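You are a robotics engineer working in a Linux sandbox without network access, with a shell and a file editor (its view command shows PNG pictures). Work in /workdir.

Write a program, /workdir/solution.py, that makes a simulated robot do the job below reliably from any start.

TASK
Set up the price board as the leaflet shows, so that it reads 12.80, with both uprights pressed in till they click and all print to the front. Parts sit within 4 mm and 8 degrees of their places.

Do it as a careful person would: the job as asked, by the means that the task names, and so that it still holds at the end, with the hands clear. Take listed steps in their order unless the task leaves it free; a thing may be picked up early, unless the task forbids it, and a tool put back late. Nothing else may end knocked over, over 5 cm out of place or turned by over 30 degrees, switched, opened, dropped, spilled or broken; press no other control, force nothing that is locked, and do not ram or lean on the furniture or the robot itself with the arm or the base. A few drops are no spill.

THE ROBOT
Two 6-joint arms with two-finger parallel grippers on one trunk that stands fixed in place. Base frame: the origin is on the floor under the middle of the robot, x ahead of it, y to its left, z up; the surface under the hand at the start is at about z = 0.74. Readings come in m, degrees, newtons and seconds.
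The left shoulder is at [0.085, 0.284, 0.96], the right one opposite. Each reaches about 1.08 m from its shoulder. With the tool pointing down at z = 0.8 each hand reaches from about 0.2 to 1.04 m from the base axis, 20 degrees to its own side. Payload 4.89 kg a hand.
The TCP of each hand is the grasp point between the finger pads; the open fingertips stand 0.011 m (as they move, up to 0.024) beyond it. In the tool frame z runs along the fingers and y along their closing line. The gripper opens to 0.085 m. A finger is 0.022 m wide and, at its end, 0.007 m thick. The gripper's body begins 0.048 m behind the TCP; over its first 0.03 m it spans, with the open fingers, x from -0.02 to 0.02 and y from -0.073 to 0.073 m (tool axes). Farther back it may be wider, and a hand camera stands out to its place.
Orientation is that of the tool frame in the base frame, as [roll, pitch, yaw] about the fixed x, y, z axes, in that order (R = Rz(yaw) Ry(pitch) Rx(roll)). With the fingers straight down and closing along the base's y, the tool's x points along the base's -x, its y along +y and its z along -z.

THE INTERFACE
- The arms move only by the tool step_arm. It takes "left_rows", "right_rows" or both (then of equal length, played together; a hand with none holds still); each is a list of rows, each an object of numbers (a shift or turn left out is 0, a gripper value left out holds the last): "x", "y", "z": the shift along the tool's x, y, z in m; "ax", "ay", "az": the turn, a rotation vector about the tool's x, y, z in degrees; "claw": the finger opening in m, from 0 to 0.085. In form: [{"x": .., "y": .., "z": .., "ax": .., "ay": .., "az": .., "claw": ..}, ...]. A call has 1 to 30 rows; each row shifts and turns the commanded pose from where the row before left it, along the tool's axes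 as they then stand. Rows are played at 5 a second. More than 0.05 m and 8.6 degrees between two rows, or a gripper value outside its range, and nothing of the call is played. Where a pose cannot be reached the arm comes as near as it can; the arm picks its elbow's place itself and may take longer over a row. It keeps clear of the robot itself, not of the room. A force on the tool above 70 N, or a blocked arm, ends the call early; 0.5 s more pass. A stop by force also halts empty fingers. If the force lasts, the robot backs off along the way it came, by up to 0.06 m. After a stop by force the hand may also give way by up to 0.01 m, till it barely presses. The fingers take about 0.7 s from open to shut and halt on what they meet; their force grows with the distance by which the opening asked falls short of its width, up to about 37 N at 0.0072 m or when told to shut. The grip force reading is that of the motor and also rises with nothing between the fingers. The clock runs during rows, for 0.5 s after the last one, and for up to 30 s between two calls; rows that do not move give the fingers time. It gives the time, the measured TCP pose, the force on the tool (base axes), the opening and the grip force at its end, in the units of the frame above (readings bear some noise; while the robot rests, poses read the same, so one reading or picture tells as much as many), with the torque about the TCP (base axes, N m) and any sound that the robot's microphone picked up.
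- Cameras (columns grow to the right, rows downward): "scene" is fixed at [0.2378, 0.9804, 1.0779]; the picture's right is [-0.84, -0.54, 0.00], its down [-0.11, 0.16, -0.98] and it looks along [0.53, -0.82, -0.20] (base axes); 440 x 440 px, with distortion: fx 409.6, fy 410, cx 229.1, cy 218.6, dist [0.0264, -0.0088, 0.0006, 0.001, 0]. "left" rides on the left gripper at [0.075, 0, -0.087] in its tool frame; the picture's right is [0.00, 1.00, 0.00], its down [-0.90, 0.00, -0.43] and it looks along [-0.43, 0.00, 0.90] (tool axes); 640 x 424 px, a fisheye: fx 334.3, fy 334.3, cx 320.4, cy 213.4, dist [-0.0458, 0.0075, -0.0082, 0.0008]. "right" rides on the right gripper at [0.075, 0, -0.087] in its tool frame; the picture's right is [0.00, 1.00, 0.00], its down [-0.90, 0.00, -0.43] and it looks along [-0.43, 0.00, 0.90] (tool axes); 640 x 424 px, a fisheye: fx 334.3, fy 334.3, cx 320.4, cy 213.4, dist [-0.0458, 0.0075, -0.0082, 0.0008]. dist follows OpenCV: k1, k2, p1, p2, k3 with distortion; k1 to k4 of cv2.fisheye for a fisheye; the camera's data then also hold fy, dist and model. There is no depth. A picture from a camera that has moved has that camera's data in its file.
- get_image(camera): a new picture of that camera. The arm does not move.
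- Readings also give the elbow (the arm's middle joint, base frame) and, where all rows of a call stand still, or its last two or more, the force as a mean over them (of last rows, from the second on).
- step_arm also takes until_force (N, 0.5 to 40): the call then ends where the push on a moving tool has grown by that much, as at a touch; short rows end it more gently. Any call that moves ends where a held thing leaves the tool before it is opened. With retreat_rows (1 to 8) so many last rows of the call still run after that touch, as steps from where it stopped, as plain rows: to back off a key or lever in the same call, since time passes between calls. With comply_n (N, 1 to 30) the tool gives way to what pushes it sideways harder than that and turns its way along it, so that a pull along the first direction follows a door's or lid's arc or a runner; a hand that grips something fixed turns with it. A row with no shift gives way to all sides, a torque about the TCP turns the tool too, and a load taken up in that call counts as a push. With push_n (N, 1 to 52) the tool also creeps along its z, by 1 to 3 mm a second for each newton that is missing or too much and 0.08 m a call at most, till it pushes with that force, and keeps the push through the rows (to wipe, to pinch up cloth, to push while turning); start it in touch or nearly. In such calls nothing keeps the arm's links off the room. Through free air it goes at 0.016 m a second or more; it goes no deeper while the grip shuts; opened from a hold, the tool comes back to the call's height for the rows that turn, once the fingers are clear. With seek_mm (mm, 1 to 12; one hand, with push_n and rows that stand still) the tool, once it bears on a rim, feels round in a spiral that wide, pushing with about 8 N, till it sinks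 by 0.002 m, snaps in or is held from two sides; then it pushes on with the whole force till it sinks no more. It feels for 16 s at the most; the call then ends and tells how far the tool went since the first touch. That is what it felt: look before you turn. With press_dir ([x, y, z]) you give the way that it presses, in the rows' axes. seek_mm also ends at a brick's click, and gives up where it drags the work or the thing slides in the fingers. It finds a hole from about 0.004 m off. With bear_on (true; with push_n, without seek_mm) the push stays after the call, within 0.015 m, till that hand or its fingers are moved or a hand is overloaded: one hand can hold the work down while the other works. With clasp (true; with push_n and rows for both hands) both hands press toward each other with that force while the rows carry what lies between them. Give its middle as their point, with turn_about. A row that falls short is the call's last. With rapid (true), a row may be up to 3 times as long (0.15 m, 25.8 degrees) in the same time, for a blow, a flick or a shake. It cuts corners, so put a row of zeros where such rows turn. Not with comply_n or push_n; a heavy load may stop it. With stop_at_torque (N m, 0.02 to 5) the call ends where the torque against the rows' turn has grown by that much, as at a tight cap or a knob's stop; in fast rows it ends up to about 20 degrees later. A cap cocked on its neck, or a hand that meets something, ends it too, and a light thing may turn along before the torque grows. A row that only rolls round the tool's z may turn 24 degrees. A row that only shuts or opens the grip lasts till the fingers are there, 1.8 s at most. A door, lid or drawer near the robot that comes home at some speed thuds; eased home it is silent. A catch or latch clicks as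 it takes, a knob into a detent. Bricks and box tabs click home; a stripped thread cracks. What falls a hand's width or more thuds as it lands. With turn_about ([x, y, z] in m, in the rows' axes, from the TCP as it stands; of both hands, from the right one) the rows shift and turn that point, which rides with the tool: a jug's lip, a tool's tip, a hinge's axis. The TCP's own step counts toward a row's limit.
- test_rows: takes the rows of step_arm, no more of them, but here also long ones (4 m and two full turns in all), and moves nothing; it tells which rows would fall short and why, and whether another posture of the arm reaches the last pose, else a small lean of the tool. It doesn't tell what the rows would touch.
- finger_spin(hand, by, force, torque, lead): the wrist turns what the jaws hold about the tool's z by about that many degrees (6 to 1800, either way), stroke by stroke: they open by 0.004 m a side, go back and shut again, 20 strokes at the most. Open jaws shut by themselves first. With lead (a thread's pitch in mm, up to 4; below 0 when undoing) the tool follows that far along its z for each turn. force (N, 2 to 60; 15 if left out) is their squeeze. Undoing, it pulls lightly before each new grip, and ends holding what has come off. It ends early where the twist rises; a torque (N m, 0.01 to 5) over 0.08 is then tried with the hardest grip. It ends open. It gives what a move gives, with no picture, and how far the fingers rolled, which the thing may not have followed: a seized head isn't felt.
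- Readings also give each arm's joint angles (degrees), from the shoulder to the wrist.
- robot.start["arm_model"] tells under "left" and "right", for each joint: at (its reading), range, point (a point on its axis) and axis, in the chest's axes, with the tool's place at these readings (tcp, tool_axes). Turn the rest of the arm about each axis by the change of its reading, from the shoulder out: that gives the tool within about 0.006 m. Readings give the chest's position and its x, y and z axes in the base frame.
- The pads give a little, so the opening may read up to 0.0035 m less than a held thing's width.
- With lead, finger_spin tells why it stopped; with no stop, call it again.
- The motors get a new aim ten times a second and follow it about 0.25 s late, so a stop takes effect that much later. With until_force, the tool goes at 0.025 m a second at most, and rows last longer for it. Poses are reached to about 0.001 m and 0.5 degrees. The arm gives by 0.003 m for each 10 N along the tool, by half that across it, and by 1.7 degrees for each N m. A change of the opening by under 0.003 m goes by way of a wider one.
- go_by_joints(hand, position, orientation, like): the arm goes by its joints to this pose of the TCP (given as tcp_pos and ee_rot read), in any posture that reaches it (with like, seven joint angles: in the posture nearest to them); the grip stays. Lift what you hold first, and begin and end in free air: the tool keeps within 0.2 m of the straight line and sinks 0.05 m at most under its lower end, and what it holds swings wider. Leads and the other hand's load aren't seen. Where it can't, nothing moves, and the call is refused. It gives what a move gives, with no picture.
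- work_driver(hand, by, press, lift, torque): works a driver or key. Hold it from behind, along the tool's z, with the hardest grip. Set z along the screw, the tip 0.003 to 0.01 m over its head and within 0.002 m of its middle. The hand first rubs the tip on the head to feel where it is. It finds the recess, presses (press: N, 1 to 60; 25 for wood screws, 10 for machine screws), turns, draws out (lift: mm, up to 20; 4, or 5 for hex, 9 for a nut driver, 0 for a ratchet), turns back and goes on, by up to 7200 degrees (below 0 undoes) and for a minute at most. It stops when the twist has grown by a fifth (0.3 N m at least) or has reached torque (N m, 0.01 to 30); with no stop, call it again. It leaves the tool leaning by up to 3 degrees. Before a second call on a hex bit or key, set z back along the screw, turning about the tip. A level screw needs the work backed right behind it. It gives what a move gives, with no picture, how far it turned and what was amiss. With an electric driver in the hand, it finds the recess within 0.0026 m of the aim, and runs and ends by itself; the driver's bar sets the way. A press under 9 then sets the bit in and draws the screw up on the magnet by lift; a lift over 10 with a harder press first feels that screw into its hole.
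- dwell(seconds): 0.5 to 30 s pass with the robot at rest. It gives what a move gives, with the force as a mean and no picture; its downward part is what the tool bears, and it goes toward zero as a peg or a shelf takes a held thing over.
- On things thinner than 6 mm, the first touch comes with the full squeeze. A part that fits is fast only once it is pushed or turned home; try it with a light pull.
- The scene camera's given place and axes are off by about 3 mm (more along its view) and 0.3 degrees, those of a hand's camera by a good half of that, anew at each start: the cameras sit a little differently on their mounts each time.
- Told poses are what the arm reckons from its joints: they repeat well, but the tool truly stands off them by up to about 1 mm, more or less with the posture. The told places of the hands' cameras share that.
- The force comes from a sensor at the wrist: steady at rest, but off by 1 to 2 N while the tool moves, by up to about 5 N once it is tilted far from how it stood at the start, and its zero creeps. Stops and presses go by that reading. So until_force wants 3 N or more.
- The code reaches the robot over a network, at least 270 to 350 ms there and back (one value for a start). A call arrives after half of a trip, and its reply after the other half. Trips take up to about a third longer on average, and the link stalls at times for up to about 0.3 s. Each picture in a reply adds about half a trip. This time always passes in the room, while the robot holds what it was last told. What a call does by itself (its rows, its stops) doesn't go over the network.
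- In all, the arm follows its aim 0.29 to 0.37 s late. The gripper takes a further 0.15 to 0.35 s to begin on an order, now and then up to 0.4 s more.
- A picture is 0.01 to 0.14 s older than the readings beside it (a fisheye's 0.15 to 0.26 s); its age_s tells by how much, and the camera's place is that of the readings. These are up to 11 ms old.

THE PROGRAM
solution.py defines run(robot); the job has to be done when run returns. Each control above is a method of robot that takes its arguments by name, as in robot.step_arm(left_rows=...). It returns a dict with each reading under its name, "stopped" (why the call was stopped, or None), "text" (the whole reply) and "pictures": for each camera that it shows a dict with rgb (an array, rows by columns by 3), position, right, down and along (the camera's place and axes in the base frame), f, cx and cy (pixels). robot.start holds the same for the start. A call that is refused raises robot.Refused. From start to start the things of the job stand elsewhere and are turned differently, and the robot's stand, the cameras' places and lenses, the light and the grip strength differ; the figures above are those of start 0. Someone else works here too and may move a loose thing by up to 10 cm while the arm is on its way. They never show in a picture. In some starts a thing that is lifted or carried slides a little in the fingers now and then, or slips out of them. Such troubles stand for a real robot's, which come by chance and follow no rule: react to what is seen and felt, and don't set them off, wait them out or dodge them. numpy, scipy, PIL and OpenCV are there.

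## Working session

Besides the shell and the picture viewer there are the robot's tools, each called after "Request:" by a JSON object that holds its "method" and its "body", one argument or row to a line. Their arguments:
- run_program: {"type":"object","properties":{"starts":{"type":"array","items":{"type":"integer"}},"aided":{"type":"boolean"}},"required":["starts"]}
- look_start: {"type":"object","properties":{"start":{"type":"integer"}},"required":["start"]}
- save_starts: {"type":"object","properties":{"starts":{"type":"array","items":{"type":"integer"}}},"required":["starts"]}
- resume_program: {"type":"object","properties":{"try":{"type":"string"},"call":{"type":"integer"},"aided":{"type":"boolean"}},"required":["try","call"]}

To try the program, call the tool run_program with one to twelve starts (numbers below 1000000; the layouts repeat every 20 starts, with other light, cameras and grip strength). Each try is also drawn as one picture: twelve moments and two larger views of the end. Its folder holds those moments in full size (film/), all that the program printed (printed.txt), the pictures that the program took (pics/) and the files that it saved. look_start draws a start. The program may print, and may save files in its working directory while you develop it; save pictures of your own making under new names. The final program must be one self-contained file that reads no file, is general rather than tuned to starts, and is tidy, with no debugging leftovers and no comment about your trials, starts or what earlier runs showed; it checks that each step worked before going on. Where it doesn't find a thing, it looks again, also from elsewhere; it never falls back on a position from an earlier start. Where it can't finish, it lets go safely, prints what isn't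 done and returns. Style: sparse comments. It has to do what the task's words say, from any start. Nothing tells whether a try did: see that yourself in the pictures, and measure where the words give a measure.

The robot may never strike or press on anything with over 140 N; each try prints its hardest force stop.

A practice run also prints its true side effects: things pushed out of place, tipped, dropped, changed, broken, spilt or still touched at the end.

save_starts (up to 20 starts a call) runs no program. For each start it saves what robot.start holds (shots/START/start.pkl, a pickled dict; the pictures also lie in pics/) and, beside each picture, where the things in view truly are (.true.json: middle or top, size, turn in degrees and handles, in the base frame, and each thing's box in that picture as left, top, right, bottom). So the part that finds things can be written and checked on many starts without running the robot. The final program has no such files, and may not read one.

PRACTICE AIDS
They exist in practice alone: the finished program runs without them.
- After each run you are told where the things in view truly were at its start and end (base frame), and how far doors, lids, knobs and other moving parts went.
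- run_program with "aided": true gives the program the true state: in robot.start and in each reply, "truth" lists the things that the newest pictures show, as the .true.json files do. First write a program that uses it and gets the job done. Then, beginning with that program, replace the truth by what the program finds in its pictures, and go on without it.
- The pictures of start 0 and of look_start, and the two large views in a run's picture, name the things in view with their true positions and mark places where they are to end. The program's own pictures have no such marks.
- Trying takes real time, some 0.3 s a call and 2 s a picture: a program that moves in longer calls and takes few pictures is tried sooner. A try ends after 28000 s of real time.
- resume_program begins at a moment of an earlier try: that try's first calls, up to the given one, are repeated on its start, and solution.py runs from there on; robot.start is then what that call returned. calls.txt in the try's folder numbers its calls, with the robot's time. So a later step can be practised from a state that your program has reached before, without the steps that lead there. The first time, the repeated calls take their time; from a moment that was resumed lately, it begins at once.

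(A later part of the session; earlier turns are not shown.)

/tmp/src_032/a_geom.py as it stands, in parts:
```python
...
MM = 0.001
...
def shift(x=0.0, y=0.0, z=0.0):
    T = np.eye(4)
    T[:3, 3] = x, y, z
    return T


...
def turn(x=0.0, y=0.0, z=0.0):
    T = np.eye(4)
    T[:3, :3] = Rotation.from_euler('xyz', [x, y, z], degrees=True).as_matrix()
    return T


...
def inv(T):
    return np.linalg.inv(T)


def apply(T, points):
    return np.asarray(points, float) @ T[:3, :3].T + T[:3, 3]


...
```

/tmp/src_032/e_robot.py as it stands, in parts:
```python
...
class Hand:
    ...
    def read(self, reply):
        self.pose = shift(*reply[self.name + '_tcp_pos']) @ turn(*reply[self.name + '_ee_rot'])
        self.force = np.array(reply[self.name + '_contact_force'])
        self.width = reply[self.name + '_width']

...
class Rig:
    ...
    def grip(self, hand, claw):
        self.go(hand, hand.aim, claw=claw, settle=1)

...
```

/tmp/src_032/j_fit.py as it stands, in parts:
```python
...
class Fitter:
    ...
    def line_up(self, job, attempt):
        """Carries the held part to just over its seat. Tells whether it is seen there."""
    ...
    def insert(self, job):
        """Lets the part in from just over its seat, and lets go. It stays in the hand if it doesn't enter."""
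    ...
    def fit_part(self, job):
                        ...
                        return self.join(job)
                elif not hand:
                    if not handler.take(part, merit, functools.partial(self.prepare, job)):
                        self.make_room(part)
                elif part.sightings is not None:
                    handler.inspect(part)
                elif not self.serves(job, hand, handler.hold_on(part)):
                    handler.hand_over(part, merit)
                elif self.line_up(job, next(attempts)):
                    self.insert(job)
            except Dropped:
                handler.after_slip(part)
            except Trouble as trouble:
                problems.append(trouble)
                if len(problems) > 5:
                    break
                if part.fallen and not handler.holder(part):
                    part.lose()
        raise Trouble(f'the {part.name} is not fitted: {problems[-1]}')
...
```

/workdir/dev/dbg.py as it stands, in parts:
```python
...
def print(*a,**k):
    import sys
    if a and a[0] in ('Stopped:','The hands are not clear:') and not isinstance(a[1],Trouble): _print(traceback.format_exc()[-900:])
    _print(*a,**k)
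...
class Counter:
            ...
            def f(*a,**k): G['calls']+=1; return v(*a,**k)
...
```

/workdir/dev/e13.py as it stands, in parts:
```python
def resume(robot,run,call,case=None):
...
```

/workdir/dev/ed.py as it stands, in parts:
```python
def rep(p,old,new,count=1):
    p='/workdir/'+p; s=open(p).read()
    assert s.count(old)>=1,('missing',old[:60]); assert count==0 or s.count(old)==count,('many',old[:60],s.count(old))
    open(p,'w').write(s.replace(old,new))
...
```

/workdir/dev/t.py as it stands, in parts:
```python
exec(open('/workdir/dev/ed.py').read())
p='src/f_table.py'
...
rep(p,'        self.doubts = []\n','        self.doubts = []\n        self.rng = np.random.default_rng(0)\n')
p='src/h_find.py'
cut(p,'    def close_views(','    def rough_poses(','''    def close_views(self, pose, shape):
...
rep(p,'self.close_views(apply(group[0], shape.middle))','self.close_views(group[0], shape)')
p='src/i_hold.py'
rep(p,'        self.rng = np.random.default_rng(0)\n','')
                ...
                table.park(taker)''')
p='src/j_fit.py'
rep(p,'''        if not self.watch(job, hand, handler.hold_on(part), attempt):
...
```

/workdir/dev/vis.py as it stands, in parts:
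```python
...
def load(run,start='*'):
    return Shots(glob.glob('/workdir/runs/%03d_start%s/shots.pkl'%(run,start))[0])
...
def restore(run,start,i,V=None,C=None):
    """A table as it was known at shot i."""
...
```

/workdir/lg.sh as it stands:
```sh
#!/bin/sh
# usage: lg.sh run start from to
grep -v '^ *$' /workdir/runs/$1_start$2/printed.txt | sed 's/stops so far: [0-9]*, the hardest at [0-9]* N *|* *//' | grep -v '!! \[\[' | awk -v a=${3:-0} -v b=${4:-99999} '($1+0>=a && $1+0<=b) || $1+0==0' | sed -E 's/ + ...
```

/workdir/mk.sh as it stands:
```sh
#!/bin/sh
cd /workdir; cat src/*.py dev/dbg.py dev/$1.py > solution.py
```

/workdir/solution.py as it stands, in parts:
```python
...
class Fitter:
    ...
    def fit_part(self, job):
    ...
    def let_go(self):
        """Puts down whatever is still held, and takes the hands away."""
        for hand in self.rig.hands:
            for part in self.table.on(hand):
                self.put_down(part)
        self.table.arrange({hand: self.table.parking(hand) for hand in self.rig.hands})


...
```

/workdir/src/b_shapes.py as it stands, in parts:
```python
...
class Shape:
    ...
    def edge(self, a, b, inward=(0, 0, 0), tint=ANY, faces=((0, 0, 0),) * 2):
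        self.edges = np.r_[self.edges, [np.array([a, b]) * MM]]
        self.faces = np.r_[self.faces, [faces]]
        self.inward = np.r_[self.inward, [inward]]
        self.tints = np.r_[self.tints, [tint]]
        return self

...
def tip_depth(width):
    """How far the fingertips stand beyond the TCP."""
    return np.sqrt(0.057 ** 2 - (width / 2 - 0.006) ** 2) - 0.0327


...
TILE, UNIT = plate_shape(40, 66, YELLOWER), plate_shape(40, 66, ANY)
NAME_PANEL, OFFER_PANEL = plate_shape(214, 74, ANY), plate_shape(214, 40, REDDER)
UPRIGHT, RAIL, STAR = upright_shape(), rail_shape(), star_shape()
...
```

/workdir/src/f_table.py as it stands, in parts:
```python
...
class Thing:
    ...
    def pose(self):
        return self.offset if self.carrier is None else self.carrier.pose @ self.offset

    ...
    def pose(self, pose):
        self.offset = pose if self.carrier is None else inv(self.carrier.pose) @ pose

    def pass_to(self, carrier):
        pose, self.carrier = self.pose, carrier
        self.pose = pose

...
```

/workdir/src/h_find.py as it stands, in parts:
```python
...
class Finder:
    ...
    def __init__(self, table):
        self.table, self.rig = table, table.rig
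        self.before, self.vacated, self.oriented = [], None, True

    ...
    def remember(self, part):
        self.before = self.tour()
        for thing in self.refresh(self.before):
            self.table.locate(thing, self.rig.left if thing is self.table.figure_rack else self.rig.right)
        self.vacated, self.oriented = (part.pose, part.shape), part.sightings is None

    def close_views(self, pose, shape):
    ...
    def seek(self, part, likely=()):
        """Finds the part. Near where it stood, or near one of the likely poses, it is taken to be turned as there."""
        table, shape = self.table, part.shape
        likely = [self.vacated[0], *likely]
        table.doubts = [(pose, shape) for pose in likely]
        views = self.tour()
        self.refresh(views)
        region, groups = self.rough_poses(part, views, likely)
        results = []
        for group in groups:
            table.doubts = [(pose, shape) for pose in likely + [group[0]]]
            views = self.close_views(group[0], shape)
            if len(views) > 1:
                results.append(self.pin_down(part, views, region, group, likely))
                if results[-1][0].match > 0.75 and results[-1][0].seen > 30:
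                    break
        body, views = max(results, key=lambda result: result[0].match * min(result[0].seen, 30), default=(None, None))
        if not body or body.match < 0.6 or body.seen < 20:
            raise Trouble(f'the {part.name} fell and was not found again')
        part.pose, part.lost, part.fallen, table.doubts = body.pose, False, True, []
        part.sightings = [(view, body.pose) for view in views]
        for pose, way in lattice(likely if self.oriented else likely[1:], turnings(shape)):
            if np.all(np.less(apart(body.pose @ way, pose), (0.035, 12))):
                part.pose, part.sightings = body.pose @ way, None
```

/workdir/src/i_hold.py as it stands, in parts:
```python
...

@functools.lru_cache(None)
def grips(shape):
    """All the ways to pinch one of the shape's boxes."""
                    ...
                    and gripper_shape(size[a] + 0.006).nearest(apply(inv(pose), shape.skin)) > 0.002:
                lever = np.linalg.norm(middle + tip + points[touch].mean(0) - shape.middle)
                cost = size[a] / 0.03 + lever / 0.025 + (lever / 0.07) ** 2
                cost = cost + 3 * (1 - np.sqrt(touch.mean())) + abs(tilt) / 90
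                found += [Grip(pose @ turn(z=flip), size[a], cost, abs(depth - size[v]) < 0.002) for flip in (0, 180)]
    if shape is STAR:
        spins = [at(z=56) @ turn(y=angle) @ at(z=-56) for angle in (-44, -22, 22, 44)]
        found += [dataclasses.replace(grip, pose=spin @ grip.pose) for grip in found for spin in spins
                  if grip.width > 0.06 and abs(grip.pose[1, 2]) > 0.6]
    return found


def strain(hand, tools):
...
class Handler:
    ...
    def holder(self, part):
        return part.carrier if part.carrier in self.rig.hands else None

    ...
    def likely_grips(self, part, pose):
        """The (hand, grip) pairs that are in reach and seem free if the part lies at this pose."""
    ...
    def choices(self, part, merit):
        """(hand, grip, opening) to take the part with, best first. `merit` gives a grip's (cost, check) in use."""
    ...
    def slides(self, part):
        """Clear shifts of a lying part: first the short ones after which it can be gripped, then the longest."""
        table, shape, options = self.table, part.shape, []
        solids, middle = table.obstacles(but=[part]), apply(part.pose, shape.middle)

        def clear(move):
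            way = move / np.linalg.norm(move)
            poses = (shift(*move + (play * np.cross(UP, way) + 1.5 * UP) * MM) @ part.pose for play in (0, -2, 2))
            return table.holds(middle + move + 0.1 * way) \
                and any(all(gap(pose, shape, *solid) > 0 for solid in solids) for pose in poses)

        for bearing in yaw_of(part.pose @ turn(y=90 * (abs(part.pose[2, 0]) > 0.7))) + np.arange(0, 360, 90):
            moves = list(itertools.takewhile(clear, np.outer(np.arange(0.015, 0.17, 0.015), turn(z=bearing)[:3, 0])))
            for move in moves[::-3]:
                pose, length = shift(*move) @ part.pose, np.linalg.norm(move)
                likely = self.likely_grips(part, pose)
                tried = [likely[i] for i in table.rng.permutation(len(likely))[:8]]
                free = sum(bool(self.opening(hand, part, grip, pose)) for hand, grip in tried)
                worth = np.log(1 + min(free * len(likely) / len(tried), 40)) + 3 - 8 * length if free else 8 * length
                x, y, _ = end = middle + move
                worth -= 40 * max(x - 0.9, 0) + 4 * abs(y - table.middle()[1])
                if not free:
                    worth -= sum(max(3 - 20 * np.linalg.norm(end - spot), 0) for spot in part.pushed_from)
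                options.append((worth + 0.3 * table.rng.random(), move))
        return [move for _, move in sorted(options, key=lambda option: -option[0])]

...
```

View /workdir/v/a.png

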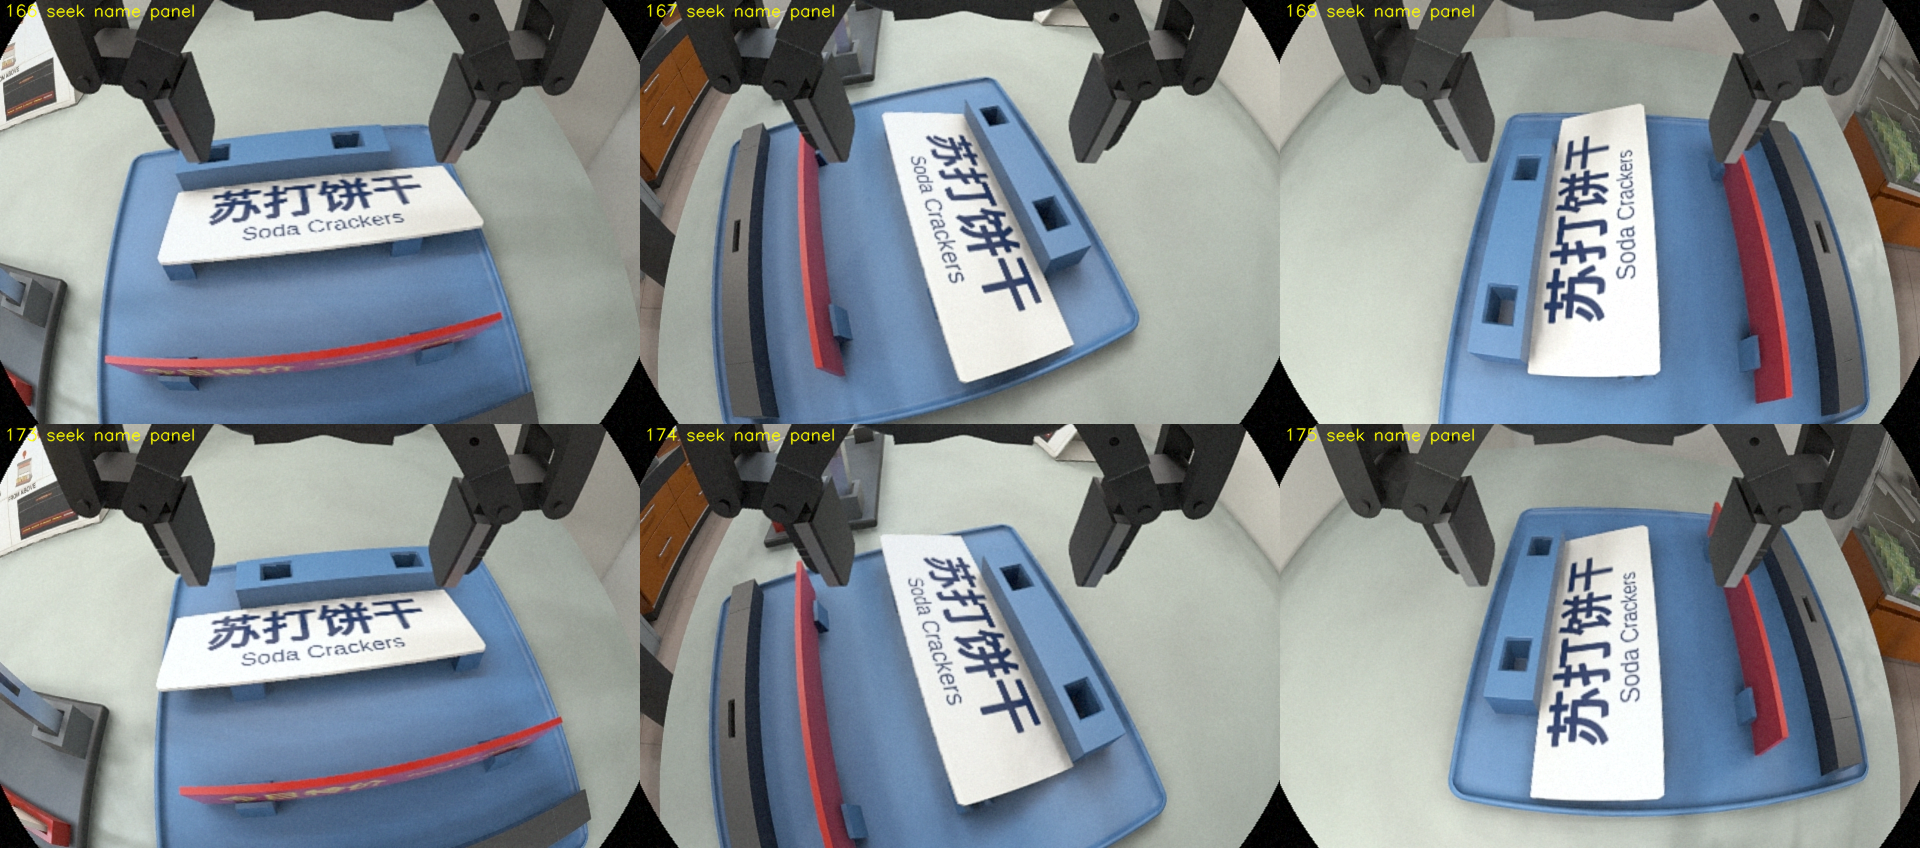

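```bash
cd /workdir; cat dev/e14.py dev/e13.py; echo ----; cat dev/drop.py | head -60; echo ----; sed -n 120,150p dev/dbg.py; grep -n -A6 "def tip_depth" src/*.py
```

```text
# practice only: lets each listed part go once while it is carried to its seat
DROP=dict(parts=None,done=set(),rng=None,now=False,share=(0.25,0.95))
@wrapm(Fitter,'line_up')
def _(old,self,job,attempt):
    if DROP['rng'] is None: DROP['rng']=np.random.default_rng(int(self.rig.robot.start.get('pictures',{}).get('left',{}).get('f',1)*1e3)%100000+DROP.get('seed',0))
    DROP['now']=id(job) not in DROP['done'] and (DROP['parts'] is None or any(k in job.part.name for k in DROP['parts'])); DROP['done'].add(id(job))
    return old(self,job,attempt)
@wrapm(Rig,'play')
def _(old,self,paths,**o):
    h=list(paths)[0]
    if DROP['now'] and h.holds and len(paths)==1:
        DROP['now']=False; p=paths[h]; k=max(1,int(len(p)*DROP['rng'].uniform(*DROP['share'])))
        old(self,{h:p[:k]}); w=h.holds; h.holds=0; h.claw=w+0.004; old(self,{h:p[k:k+2]+[p[min(k+1,len(p)-1)]]}); log('DROP at',f1(h.pose[:3,3]/MM))
        h.claw=0.0; old(self,{h:[h.aim]}); h.holds=w; self.check_holds(); return old(self,{h:p[k+2:] or p[-1:]})
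    return old(self,paths,**o)
@wrapm(Fitter,'fit_part')
def _(old,self,job):
    try: old(self,job)
    except Trouble:
        log('FAILED',job.part.name); self.table.doubts=[]
        if self.handler.holder(job.part) or job.clicks or job.part is self.table.rail or job.part is self.table.name_panel: raise
DROP['seed']=2; DROP['share']=(0.1,0.95); DROP['parts']=['upright','panel','rail','star','unit','tile 1']
def resume(robot,run,call,case=None):
    t,f,jobs,i=load_state(robot,run,call); rig=t.rig
    for h in rig.hands: h.read(robot.start); h.aim=h.pose; h.claw=min(h.width,OPEN); h.holds=0
    t.base.surveyed=t.base.pose; p=jobs[i].part; f.finder.vacated=(p.pose,p.shape)
    if case is not None:
        C=pickle.load(open('/workdir/runs/%s/cases.pkl'%run,'rb'))['cases'][case]; S=pickle.load(open('/workdir/runs/%s/shots.pkl'%run,'rb'))
        f.finder.before=[View(dict(rgb=s['rgb'],f=s['focal'][0],fy=s['focal'][1],cx=s['centre'][0],cy=s['centre'][1],dist=s['dist'],model='fisheye'),s['pose'],[(T,gripper_shape(w)) for T,w in s['tools'].values()]) for s in [S[k] for k in C['before']]]
        for v,k in zip(f.finder.before,C['before']): v.no=k
        p.pass_to(None); p.pose=C['pose']; p.fallen=True; del S
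    return t,f,jobs,i
def _run(robot):
    t,f,jobs,i=resume(robot,'027_start28',327,1); rig=t.rig; p=jobs[i].part; H=f.handler; print(p.name,p.pose[:3,3]/MM)
    a=apply(p.pose,p.shape.middle); H.nudge(p); f.finder.seek(p); log('moved',(apply(p.pose,p.shape.middle)-a)/MM)
    p.sightings=p.sightings or []
    for j in jobs[i:]: f.fit_part(j)
    print([x.name for x in f.misplaced(jobs)]); f.let_go()
----
# practice only: lets each listed part go once while it is carried to its seat
DROP=dict(parts=None,done=set(),rng=None,now=False,share=(0.25,0.95))
@wrapm(Fitter,'line_up')
def _(old,self,job,attempt):
    if DROP['rng'] is None: DROP['rng']=np.random.default_rng(int(self.rig.robot.start.get('pictures',{}).get('left',{}).get('f',1)*1e3)%100000+DROP.get('seed',0))
    DROP['now']=id(job) not in DROP['done'] and (DROP['parts'] is None or any(k in job.part.name for k in DROP['parts'])); DROP['done'].add(id(job))
    return old(self,job,attempt)
@wrapm(Rig,'play')
def _(old,self,paths,**o):
    h=list(paths)[0]
    if DROP['now'] and h.holds and len(paths)==1:
        DROP['now']=False; p=paths[h]; k=max(1,int(len(p)*DROP['rng'].uniform(*DROP['share'])))
        old(self,{h:p[:k]}); w=h.holds; h.holds=0; h.claw=w+0.004; old(self,{h:p[k:k+2]+[p[min(k+1,len(p)-1)]]}); log('DROP at',f1(h.pose[:3,3]/MM))
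        h.claw=0.0; old(self,{h:[h.aim]}); h.holds=w; self.check_holds(); return old(self,{h:p[k+2:] or p[-1:]})
    return old(self,paths,**o)
@wrapm(Fitter,'fit_part')
def _(old,self,job):
    try: old(self,job)
    except Trouble:
        log('FAILED',job.part.name); self.table.doubts=[]
        if self.handler.holder(job.part) or job.clicks or job.part is self.table.rail or job.part is self.table.name_panel: raise
----
    rig=Rig.__new__(Rig); rig.robot=robot; rig.reply=dict(robot.start,time=robot.start.get('time',0)); rig.clicked=False; rig.hands=[]
    for d in S['hands']: h=Hand.__new__(Hand); h.__dict__.update(d); rig.hands.append(h)
    rig.left,rig.right=rig.hands; t=Table(rig); t.edge=S['edge']
    for x,(n,p,c,ms) in zip(t.things,S['things']): x.name=n; x.carrier=None; x.offset=p; x.marks=[Mark(*m) for m in ms]
    for x,(n,p,c,ms) in zip(t.things,S['things']): x.pass_to(None if c is None else t.things[c])
    f=Fitter(t); jobs=f.fittings(); i=[j.part for j in jobs].index(t.things[S['job']])
    for j in jobs[:i]: f.join(j)
    return t,f,jobs,i
_run=run
def run(robot):
    robot=Counter(robot)
    try: _run(robot)
    except Exception: print(traceback.format_exc()[-900:])
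    dump(); log('cpu %.0f'%_time.process_time())
    print((' '*100+'\n')*22)
@wrapm(Fitter,'clear_rail')
def _(old,self,*a): log('  CLEAR RAIL',a); old(self,*a); log('  rail at',f1(apply(inv(self.table.frame_rack.pose),self.table.rail.pose[:3,3])/MM))
src/b_shapes.py:125:def tip_depth(width):
src/b_shapes.py-126-    """How far the fingertips stand beyond the TCP."""
src/b_shapes.py-127-    return np.sqrt(0.057 ** 2 - (width / 2 - 0.006) ** 2) - 0.0327
src/b_shapes.py-128-
src/b_shapes.py-129-
src/b_shapes.py-130-def sag(tool, pose, shape):
src/b_shapes.py-131-    """How far a held part could slide down and still be in the fingers."""
```

```bash
cd /workdir; cat src/e_robot.py; cat dev/ed.py
```

```text
# ---------------------------------------------------------------- the robot

OPEN = 0.085
UPPER_ARM, FOREARM, ARM_OFFSET, WRIST_LINK, WRIST_TO_TCP = 0.425, 0.392, 0.134, 0.1, 0.242


class Trouble(Exception):
    """A step did not work."""


class Dropped(Trouble):
    """A part has left the fingers."""


class Hand:
    def __init__(self, name, start):
        self.name = name
        self.side = 1 if name == 'left' else -1
        self.read(start)
        self.aim = self.pose
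        self.claw = OPEN
        self.holds = 0.0
        self.mount = inv(self.pose) @ camera_pose(start['pictures'][name])
        self.mend = np.eye(4)
        self.mends = []
        model = start['arm_model'][name]
        self.shoulder = np.add(start['chest position'], model['point'][0])
        self.limits = np.delete(np.array(model['range'], float), 2, axis=0) + (4, -4)
        self.limits[2, 0], self.limits[4] = 14, (15, 165)

    def read(self, reply):
        self.pose = shift(*reply[self.name + '_tcp_pos']) @ turn(*reply[self.name + '_ee_rot'])
        self.force = np.array(reply[self.name + '_contact_force'])
        self.width = reply[self.name + '_width']

    def lag(self):
        """What has to be added to a pose for the arm to get there."""
        return inv(self.pose) @ self.aim

    def rows(self, path):
        steps = [untwist(inv(A) @ B) / np.repeat([1, DEG], 3) for A, B in zip(path, path[1:])]
        return [dict(zip(('x', 'y', 'z', 'ax', 'ay', 'az', 'claw'), map(float, (*step, self.claw)))) for step in steps]

    @contextlib.contextmanager
    def supposing(self, pose):
        saved, self.pose = self.pose, pose
        try:
            yield
        finally:
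            self.pose = saved

    def calibrate(self, picture):
        """Corrects the camera's told place by where it sees its own open fingers."""
        view, fingers = View(picture), Body(open_fingers_shape(), self.pose, reach=12)
        fit([view], [fingers], (2.0, 0.25), rounds=3)
        if fingers.match > 0.6:
            self.mends.append(untwist(inv(camera_pose(picture)) @ view.pose))
            self.mend = twist(np.median(self.mends, axis=0))

    def posture(self, tools):
        """The six joint angles at these poses of the tool, and the corners from the elbow to the wrist."""
        mirror = np.array([1, self.side, 1])
        x, z = tools[..., :3, 0] * mirror, tools[..., :3, 2] * mirror
        wrist = (tools[..., :3, 3] - self.shoulder) * mirror - WRIST_TO_TCP * z
        radius = np.maximum(np.hypot(wrist[..., 0], wrist[..., 1]), ARM_OFFSET)
        heading = np.arctan2(wrist[..., 1], wrist[..., 0]) + np.arcsin(ARM_OFFSET / radius)
        ahead = np.stack([np.cos(heading), np.sin(heading), 0 * heading], -1)
        aside = np.cross(UP, ahead)
        link = np.cross(z, aside)
        link /= np.linalg.norm(link, axis=-1, keepdims=True) + 1e-12
        end = wrist - WRIST_LINK * link
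        far, high = dot(end, ahead), end[..., 2]
        stretch = (far ** 2 + high ** 2 - UPPER_ARM ** 2 - FOREARM ** 2) / (2 * UPPER_ARM * FOREARM)
        bend = np.arccos(np.clip(stretch, -1, 1)) - np.maximum(stretch - 1, 0)
        lift = np.arctan2(far, high) - np.arctan2(FOREARM * np.sin(bend), UPPER_ARM + FOREARM * np.cos(bend))
        pitch = (lift + bend + np.arctan2(link[..., 2], dot(link, ahead)) + 76 * DEG) % (2 * np.pi) - 76 * DEG
        swing, roll = np.arccos(np.clip(-dot(z, aside), -1, 1)), np.arctan2(-dot(x, np.cross(link, z)), -dot(x, link))
        elbow = UPPER_ARM * (np.sin(lift)[..., None] * ahead + np.cos(lift)[..., None] * UP)
        corners = np.stack([elbow, end + ARM_OFFSET * aside, end, wrist], -2) * mirror + self.shoulder
        return np.stack([-heading, lift, bend, pitch, swing, roll], -1) / DEG, corners

    def excess(self, joints):
        return np.maximum(self.limits[:, 0] - joints, joints - self.limits[:, 1]).max(-1)

    def reaches(self, tools):
        """Which of these poses the arm takes without nearing a limit, stretching out or flipping."""
        return self.excess(self.posture(tools)[0]) < 0

    def follow(self, poses, step):
        """The poses on the way from the first of these to the last; None if the arm can't follow them.
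        If it starts beyond a limit, it may not get any farther beyond."""
        way = np.array([T for A, B in zip(poses, poses[1:]) for T in between(A, B, step, 15)])
        joints = self.posture(np.vstack([[poses[0]], way]))[0]
        excess = self.excess(joints)
        return list(way) if excess.max() <= max(excess[0], 0) and np.abs(np.diff(joints, axis=0)).max() < 60 else None

    def wrist(self, tool):
        """Points along the forearm and the wrist."""
        corners = self.posture(tool)[1]
        return np.vstack([np.linspace(a, b, n) for a, b, n in zip(corners, corners[1:], (8, 4, 3))])


def between(A, B, step, spin):
    """Poses on the straight way from A to B, B included."""
    way = B[:3, 3] - A[:3, 3]
    swing = untwist(inv(A) @ B)[3:]
    n = int(max(1, np.ceil(np.linalg.norm(way) / step - 1e-6), np.ceil(np.linalg.norm(swing) / DEG / spin - 1e-6)))
    return [shift(*way * i / n) @ A @ twist(np.r_[0, 0, 0, swing * i / n]) for i in range(1, n + 1)]


class Rig:
    def __init__(self, robot):
        self.robot = robot
        self.left, self.right = self.hands = [Hand(name, robot.start) for name in ('left', 'right')]
        self.reply = robot.start
        self.clicked = False

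    def other(self, hand):
        return self.left if hand is self.right else self.right

    def take(self, reply):
        self.reply = reply
        for hand in self.hands:
            hand.read(reply)
        sounds = [line for line in reply['text'].split('\n') if 'heard' in line]
        self.clicked |= any('snap' in line or 'click' in line for line in sounds)

    def check_holds(self):
        for hand in self.hands:
            if hand.width < 0.5 * hand.holds:
                raise Dropped(f'a part slipped out of the {hand.name} hand')

    def play(self, paths, **options):
        """Plays lists of poses, one for each hand named. Returns why it was stopped, or None."""
        while any(paths.values()):
            paths = {hand: between(hand.aim, path[0], 0.049, 8.5) + path[1:] if path else [hand.aim]
                     for hand, path in paths.items()}
            length = min(max(map(len, paths.values())), 30)
            played = {hand: ([hand.aim] + path + path[-1:] * length)[:length + 1] for hand, path in paths.items()}
            paths = {hand: path[length:] for hand, path in paths.items()}
            rows = {hand.name + '_rows': hand.rows(path) for hand, path in played.items()}
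            self.take(self.robot.step_arm(**rows, **options))
            stopped = self.reply['stopped']
            for hand, path in played.items():
                off = apart(path[-1], hand.pose)[0]
                if stopped and "row's line" in stopped:
                    fine = [T for A, B in zip(path, path[1:]) for T in between(A, B, 0.0002, 0.2)]
                    hand.aim = min(fine, key=lambda T: np.linalg.norm((T - hand.pose)[:3] * [0.1, 0.1, 0.1, 1]))
                else:
                    hand.aim = hand.pose if stopped or off > 0.004 + 0.0004 * np.linalg.norm(hand.force) else path[-1]
                stopped = stopped or ('the arm fell short' if off > 0.025 else None)
            self.check_holds()
            if stopped:
                return stopped
        return None

    def move(self, routes, step=0.045, spin=8.0, settle=2, **options):
        paths = {}
        for hand, route in routes.items():
            legs = [between(A, B, step, spin) + [B] for A, B in zip([hand.aim] + list(route), route)
                    if not np.allclose(A, B)]
            paths[hand] = sum(legs, [])[:-1] + [route[-1]] * (settle if legs else max(settle, 1))
        return self.play(paths, **options)

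    def go(self, hand, *route, claw=None, **options):
        if claw is not None:
            hand.claw = claw
        return self.move({hand: route}, **options)

    def grip(self, hand, claw):
        self.go(hand, hand.aim, claw=claw, settle=1)

    def look(self, hand, picture=None):
        picture = picture or self.robot.get_image(camera=hand.name)['pictures'][hand.name]
        if hand.width > 0.084 and len(hand.mends) < 5:
            hand.calibrate(picture)
        screens = [(h.pose, gripper_shape(h.width)) for h in self.hands]
        return View(picture, camera_pose(picture) @ hand.mend, screens)

    def viewpoint(self, hand, eye, target, yaw=0.0):
        """The tool pose that puts the hand's camera at `eye`, looking at `target`."""
        along = np.subtract(target, eye) / np.linalg.norm(np.subtract(target, eye))
        right = turn(z=yaw)[:3, 1]
        right = right - along * (along @ right)
        right /= np.linalg.norm(right)
        T = shift(*eye)
        T[:3, :3] = np.c_[right, np.cross(along, right), along]
        return T @ inv(hand.mount)
def rep(p,old,new,count=1):
    p='/workdir/'+p; s=open(p).read()
    assert s.count(old)>=1,('missing',old[:60]); assert count==0 or s.count(old)==count,('many',old[:60],s.count(old))
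    open(p,'w').write(s.replace(old,new))
def cut(p,a,b,new):
    p='/workdir/'+p; s=open(p).read(); i=s.index(a); j=s.index(b,i) if b else len(s)
    open(p,'w').write(s[:i]+new+s[j:])
```

```bash
cd /workdir; cp -r src /tmp/src_034; export OMP_NUM_THREADS=1 OPENBLAS_NUM_THREADS=1; cat > /tmp/q.py <<'E'
exec(open('/workdir/dev/ed.py').read())
rep('src/i_hold.py',"""                  if grip.width > 0.06 and abs(grip.pose[1, 2]) > 0.6]
    return found
""","""                  if grip.width > 0.06 and abs(grip.pose[1, 2]) > 0.6]
    return found + [leaning(grip, angle) for grip in found for angle in (-16, -8, 8, 16)
                    if grip.feels and grip.width > 0.03 and abs(grip.pose[1, 2]) > 0.99]
""")
rep('src/i_hold.py',"""@functools.lru_cache(None)
def grips(shape):""","""def leaning(grip, angle):
    \"\"\"The grip for a plate that lies on a slope: one finger at its low edge, the other down past its high edge.\"\"\"
    tip = shift(0, -np.sign(angle) * grip.width / 2, tip_depth(grip.width))
    return dataclasses.replace(grip, pose=grip.pose @ tip @ turn(x=angle) @ inv(tip), cost=grip.cost + abs(angle) / 4)


@functools.lru_cache(None)
def grips(shape):""")
rep('src/i_hold.py',"""                if not free:
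                    worth -= sum(max(3 - 20 * np.linalg.norm(end - spot), 0) for spot in part.pushed_from)
""","""                visits = sorted(max(3 - 20 * np.linalg.norm(end - spot), 0) for spot in part.pushed_from)
                worth -= sum(visits[:-1] if free else visits)
""")
rep('src/j_fit.py',"""                elif self.line_up(job, next(attempts)):
                    self.insert(job)
""","""                else:
                    attempt = next(attempts)
                    if self.line_up(job, attempt):
                        self.insert(job)
                    if part.fallen and handler.holder(part) and attempt % 3 == 2:
                        part.sightings = []
""")
rep('src/h_find.py',"""        self.vacated, self.oriented = (part.pose, part.shape), part.sightings is None
""","""        self.vacated, self.slotted = (part.pose, part.shape), part.carrier is not None
""")
rep('src/h_find.py',"self.before, self.vacated, self.oriented = [], None, True","self.before, self.vacated, self.slotted = [], None, True")
rep('src/h_find.py',"likely if self.oriented else likely[1:]","likely if self.slotted else likely[1:]")
rep('src/h_find.py',"Near where it stood, or near one of the likely poses, it is taken to be turned as there.","Near its slot, or near one of the likely poses, it is taken to be turned as there.")
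E
python /tmp/q.py; cat > /tmp/q.py <<'E'
exec(open('/workdir/dev/vis.py').read())
import time
for s in (TILE,NAME_PANEL,OFFER_PANEL,STAR,UPRIGHT,RAIL): print(len(grips(s)),sum(g.feels for g in grips(s)))
V=load(34,203); C=pickle.load(open('/workdir/runs/034_start203/cases.pkl','rb'))
cs=[c for c in C['cases'] if 'name' in c['name']]
for c in cs[:5]:
    nos=c['tries'][0][0]; rig,t,_=restore(34,203,nos[0],V,C); p=t.name_panel; p.pass_to(None); p.pose=c['pose']; p.lost=False; p.fallen=True; f=Fitter(t)
    t0=time.time()
    ch=list(itertools.islice(f.handler.choices(p,lambda h,g:(np.inf,None)),4))
    print(apply(p.pose,p.shape.middle)/MM,len(f.handler.likely_grips(p,p.pose)),[(h.name,round(g.cost,1),round(o/MM),(g.pose[:3,3]/MM).round(),(p.pose@g.pose)[:3,2].round(2)) for h,g,o in ch],time.time()-t0)
E
python /tmp/q.py
```

```text
1912 352
2340 392
2128 396
2272 500
1772 244
1456 180
[ 875.11 -272.16  761.91] 0 [] 0.22151780128479004
[ 872.5  -252.01  761.87] 4 [('right', np.float64(11.0), 85, array([80., -8., 39.]), array([-0.14, -0.02, -0.99])), ('right', np.float64(11.0), 85, array([80., -8., 39.]), array([-0.14, -0.02, -0.99])), ('right', np.float64(13.0), 85, array([80., -3., 40.]), array([-0.01, -0.  , -1.  ])), ('right', np.float64(13.0), 85, array([80., -3., 40.]), array([-0.01, -0.  , -1.  ]))] 0.5108737945556641
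[ 879.52 -301.71  761.9 ] 10 [('right', np.float64(11.0), 85, array([80., -8., 35.]), array([-0.14, -0.02, -0.99])), ('right', np.float64(11.0), 85, array([80., -8., 35.]), array([-0.14, -0.02, -0.99])), ('right', np.float64(13.0), 85, array([80., -3., 34.]), array([-0.,  0., -1.])), ('right', np.float64(13.0), 85, array([80., -3., 34.]), array([-0.,  0., -1.]))] 0.3220405578613281
[ 873.14 -253.05  761.74] 4 [('right', np.float64(11.0), 85, array([80., -8., 39.]), array([-0.15, -0.02, -0.99])), ('right', np.float64(11.0), 85, array([80., -8., 39.]), array([-0.15, -0.02, -0.99])), ('right', np.float64(13.0), 85, array([80., -3., 40.]), array([-0.01,  0.  , -1.  ])), ('right', np.float64(13.0), 85, array([80., -3., 40.]), array([-0.01,  0.  , -1.  ]))] 0.3879556655883789
[ 879.64 -302.88  761.84] 10 [('right', np.float64(11.0), 85, array([80.,  8., 39.]), array([-0.14, -0.02, -0.99])), ('right', np.float64(11.0), 85, array([80.,  8., 39.]), array([-0.14, -0.02, -0.99])), ('right', np.float64(13.0), 85, array([80.,  3., 40.]), array([-0., -0., -1.])), ('right', np.float64(13.0), 85, array([80.,  3., 40.]), array([-0., -0., -1.]))] 0.43858766555786133
```

```bash
cd /workdir; diff -r /tmp/src_034 src; awk 'length>120' src/*.py; grep -n -E " 9[4-6][0-9]\.[0-9]" runs/034_start203/calls.txt | head -12; python - <<'E'
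import pickle
C=pickle.load(open('/workdir/runs/034_start203/cases.pkl','rb'))
print([(i,c['name'],c['first']) for i,c in enumerate(C['cases'])][:10], list(C['states']))
E
```

```text
diff -r /tmp/src_034/h_find.py src/h_find.py
10c10
<         self.before, self.vacated, self.oriented = [], None, True
---
>         self.before, self.vacated, self.slotted = [], None, True
32c32
<         self.vacated, self.oriented = (part.pose, part.shape), part.sightings is None
---
>         self.vacated, self.slotted = (part.pose, part.shape), part.carrier is not None
108c108
<         """Finds the part. Near where it stood, or near one of the likely poses, it is taken to be turned as there."""
---
>         """Finds the part. Near its slot, or near one of the likely poses, it is taken to be turned as there."""
128c128
<         for pose, way in lattice(likely if self.oriented else likely[1:], turnings(shape)):
---
>         for pose, way in lattice(likely if self.slotted else likely[1:], turnings(shape)):
diff -r /tmp/src_034/i_hold.py src/i_hold.py
18a19,24
> def leaning(grip, angle):
>     """The grip for a plate that lies on a slope: one finger at its low edge, the other down past its high edge."""
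>     tip = shift(0, -np.sign(angle) * grip.width / 2, tip_depth(grip.width))
>     return dataclasses.replace(grip, pose=grip.pose @ tip @ turn(x=angle) @ inv(tip), cost=grip.cost + abs(angle) / 4)
> 
> 
52c58,59
<     return found
---
>     return found + [leaning(grip, angle) for grip in found for angle in (-16, -8, 8, 16)
>                     if grip.feels and grip.width > 0.03 and abs(grip.pose[1, 2]) > 0.99]
146,147c153,154
<                 if not free:
<                     worth -= sum(max(3 - 20 * np.linalg.norm(end - spot), 0) for spot in part.pushed_from)
---
>                 visits = sorted(max(3 - 20 * np.linalg.norm(end - spot), 0) for spot in part.pushed_from)
>                 worth -= sum(visits[:-1] if free else visits)
diff -r /tmp/src_034/j_fit.py src/j_fit.py
275,276c275,280
<                 elif self.line_up(job, next(attempts)):
<                     self.insert(job)
---
>                 else:
>                     attempt = next(attempts)
>                     if self.line_up(job, attempt):
>                         self.insert(job)
>                     if part.fallen and handler.holder(part) and attempt % 3 == 2:
>                         part.sightings = []
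375:375 948.5 s step_arm
376:376 948.8 s get_image
377:377 952.4 s step_arm
378:378 952.6 s get_image
379:379 958.3 s step_arm
380:380 958.6 s get_image
[(0, 'unit tile', 17), (1, 'tile 1', 81), (2, 'upright', 95), (3, 'upright', 111), (4, 'name panel', 134), (5, 'name panel', 141), (6, 'name panel', 148), (7, 'name panel', 155), (8, 'name panel', 162), (9, 'name panel', 169)] [28, 100, 132, 164, 196, 232, 276, 347]
```

```bash
cd /workdir; sed -n '1,10p' dev/e13.py > dev/e15.py; cat >> dev/e15.py <<'E'
def _run(robot):
    t,f,jobs,i=resume(robot,'034_start203',347,4); p=jobs[i].part; p.sightings=[]
    for j in jobs[i:i+1]: f.fit_part(j)
    f.let_go()
E
cat dev/e15.py | head -12; ./mk.sh e15; python -c "compile(open('solution.py').read(),'s','exec')"
```

```text
def resume(robot,run,call,case=None):
    t,f,jobs,i=load_state(robot,run,call); rig=t.rig
    for h in rig.hands: h.read(robot.start); h.aim=h.pose; h.claw=min(h.width,OPEN); h.holds=0
    t.base.surveyed=t.base.pose; p=jobs[i].part; f.finder.vacated=(p.pose,p.shape)
    if case is not None:
        C=pickle.load(open('/workdir/runs/%s/cases.pkl'%run,'rb'))['cases'][case]; S=pickle.load(open('/workdir/runs/%s/shots.pkl'%run,'rb'))
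        f.finder.before=[View(dict(rgb=s['rgb'],f=s['focal'][0],fy=s['focal'][1],cx=s['centre'][0],cy=s['centre'][1],dist=s['dist'],model='fisheye'),s['pose'],[(T,gripper_shape(w)) for T,w in s['tools'].values()]) for s in [S[k] for k in C['before']]]
        for v,k in zip(f.finder.before,C['before']): v.no=k
        p.pass_to(None); p.pose=C['pose']; p.fallen=True; del S
    return t,f,jobs,i
def _run(robot):
    t,f,jobs,i=resume(robot,'034_start203',347,4); p=jobs[i].part; p.sightings=[]
```

Request:
{"method": "resume_program", "body": {
  "try": "034_start203",
  "call": 380
}}

```text
start 203: the program ran to its end; ended at 1156 s after 67 calls; force stops 0; side effects: none; picture: runs/035_start203/film.png
truly, at the start (base frame, m): price board base middle [0.837, 0.035, 0.764], turned -140.0 degrees; figure one tile middle [0.688, 0.255, 0.783], turned -85.0 degrees; figure two tile middle [0.772, 0.328, 0.783], turned -85.0 degrees; figure eight tile middle [0.677, 0.386, 0.783], turned -85.0 degrees; figure zero tile middle [0.767, 0.394, 0.783], turned -85.0 degrees; unit tile middle [0.867, 0.27, 0.783], turned -85.0 degrees; name panel middle [0.851, -0.285, 0.785], turned -82.0 degrees; offer panel middle [0.777, -0.295, 0.768], turned -82.0 degrees; top rail middle [0.714, -0.304, 0.759], turned -82.0 degrees; star flash middle [0.861, 0.335, 0.795], turned -85.0 degrees; grooved upright middle [0.92, -0.225, 0.85], turned -82.0 degrees; grooved upright middle [0.934, -0.324, 0.85], turned -82.0 degrees; figure seven tile middle [0.683, 0.32, 0.783], turned -85.0 degrees; figure four tile middle [0.778, 0.262, 0.783], turned -85.0 degrees; figure rack middle [0.792, 0.33, 0.752], turned -85.0 degrees
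truly, at the end (base frame, m): price board base middle [0.756, 0.034, 0.764], turned -91.0 degrees; figure one tile middle [0.719, 0.133, 0.789], turned -92.0 degrees; figure two tile middle [0.718, 0.087, 0.789], turned -92.0 degrees; figure eight tile middle [0.715, 0.031, 0.789], turned -91.0 degrees; figure zero tile middle [0.715, -0.015, 0.789], turned -91.0 degrees; unit tile middle [0.714, -0.063, 0.789], turned -91.0 degrees; name panel middle [0.791, 0.034, 0.861], turned -92.0 degrees; offer panel middle [0.777, -0.295, 0.768], turned -82.0 degrees; top rail middle [0.715, -0.303, 0.759], turned -82.0 degrees; star flash middle [0.862, 0.335, 0.795], turned -85.0 degrees; grooved upright middle [0.788, -0.079, 0.856], turned -91.0 degrees; grooved upright middle [0.794, 0.145, 0.856], turned -91.0 degrees; figure seven tile middle [0.682, 0.32, 0.783], turned -85.0 degrees
0.78/193 na 0.89/84 L0.92  at [0.1 0.6 120.3 0.4 0.2 0.0]
1130   sight #20 ba 0.76/182 na 0.91/81 L0.92  at [-0.2 0.4 100.0 0.4 -0.0 0.2]
1139   bring -5 True [0.2 0.1 0.8 0.2 -0.0 0.2]
1145   sight #22 ba 0.78/188 na 0.96/101 L0.92  at [0.1 0.3 1.3 0.5 -0.1 -0.0]
1155 cpu 44
```

```bash
cd /workdir; ./lg.sh 035 203 | cut -c1-200
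```

```text
 958 PART name panel call 0
 976 NUDGE
 986 push right [0.0 -0.0 -1.0] asked [0.0 0.0 -50.0] went [0.1 -0.1 -48.6] z 755.4 [-0.8 0.8 0.3] False
 988 push right [0.0 -0.0 -1.0] asked [-2.9 21.8 0.0] went [-2.7 21.2 1.7] z 755.7 [-1.2 1.1 -0.2] False
1029 pin #8 na 0.79/181 region 0.10 0.09 [872.5 -252.6 761.8]
1029 found [872.5 -252.6 761.8] up [-0.0, 0.96, 0.28] 23s
1029 recognise 0 [[], [0.86, 0.88, 0.92], [], [0.12, 0.06, 0.08]]
1065 close True right w 73.7/74.0 feels c z d [-0.0 1.0 0.1] [-80.0 -8.3 35.3] world [-0.1 -0.0 -1.0] off [-0.2 -0.3 1.0]
1085 meet 16 2 [(array([900.9, 44.8, 1037.3]), array([0.4, -0.6, -0.7])), (array([857.6, -42.4, 947.4]), array([-0.1, 0.8, -0.5]))] 1s
1085 held #12 na 0.89/101 L0.91 [-0.7 -0.9 -0.8 -0.4 0.6 -0.6]
1094 close True left w 4.1/4.0 c y d [0.0 0.0 -1.0] [12.0 0.0 67.2] world [0.4 -0.6 -0.7] off [-0.4 0.2 0.0]
1111 sight #14 ba 0.78/193 na 0.92/59 L0.91 at [0.8 1.6 178.4 -0.2 -0.3 0.2]
1118 sight #16 ba 0.77/197 na 0.86/64 L0.93 at [0.4 0.0 144.2 -0.2 -0.1 0.0]
1125 sight #18 ba 0.78/193 na 0.89/84 L0.92 at [0.1 0.6 120.3 0.4 0.2 0.0]
1130 sight #20 ba 0.76/182 na 0.91/81 L0.92 at [-0.2 0.4 100.0 0.4 -0.0 0.2]
1139 bring -5 True [0.2 0.1 0.8 0.2 -0.0 0.2]
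1145 sight #22 ba 0.78/188 na 0.96/101 L0.92 at [0.1 0.3 1.3 0.5 -0.1 -0.0]
1155 cpu 44
```

```bash
cd /workdir; ./mk.sh e7; python -c "compile(open('solution.py').read(),'s','exec')"; df -h /workdir | tail -1
```

```text
/dev/vda        252G   18G   65G  22% /
```

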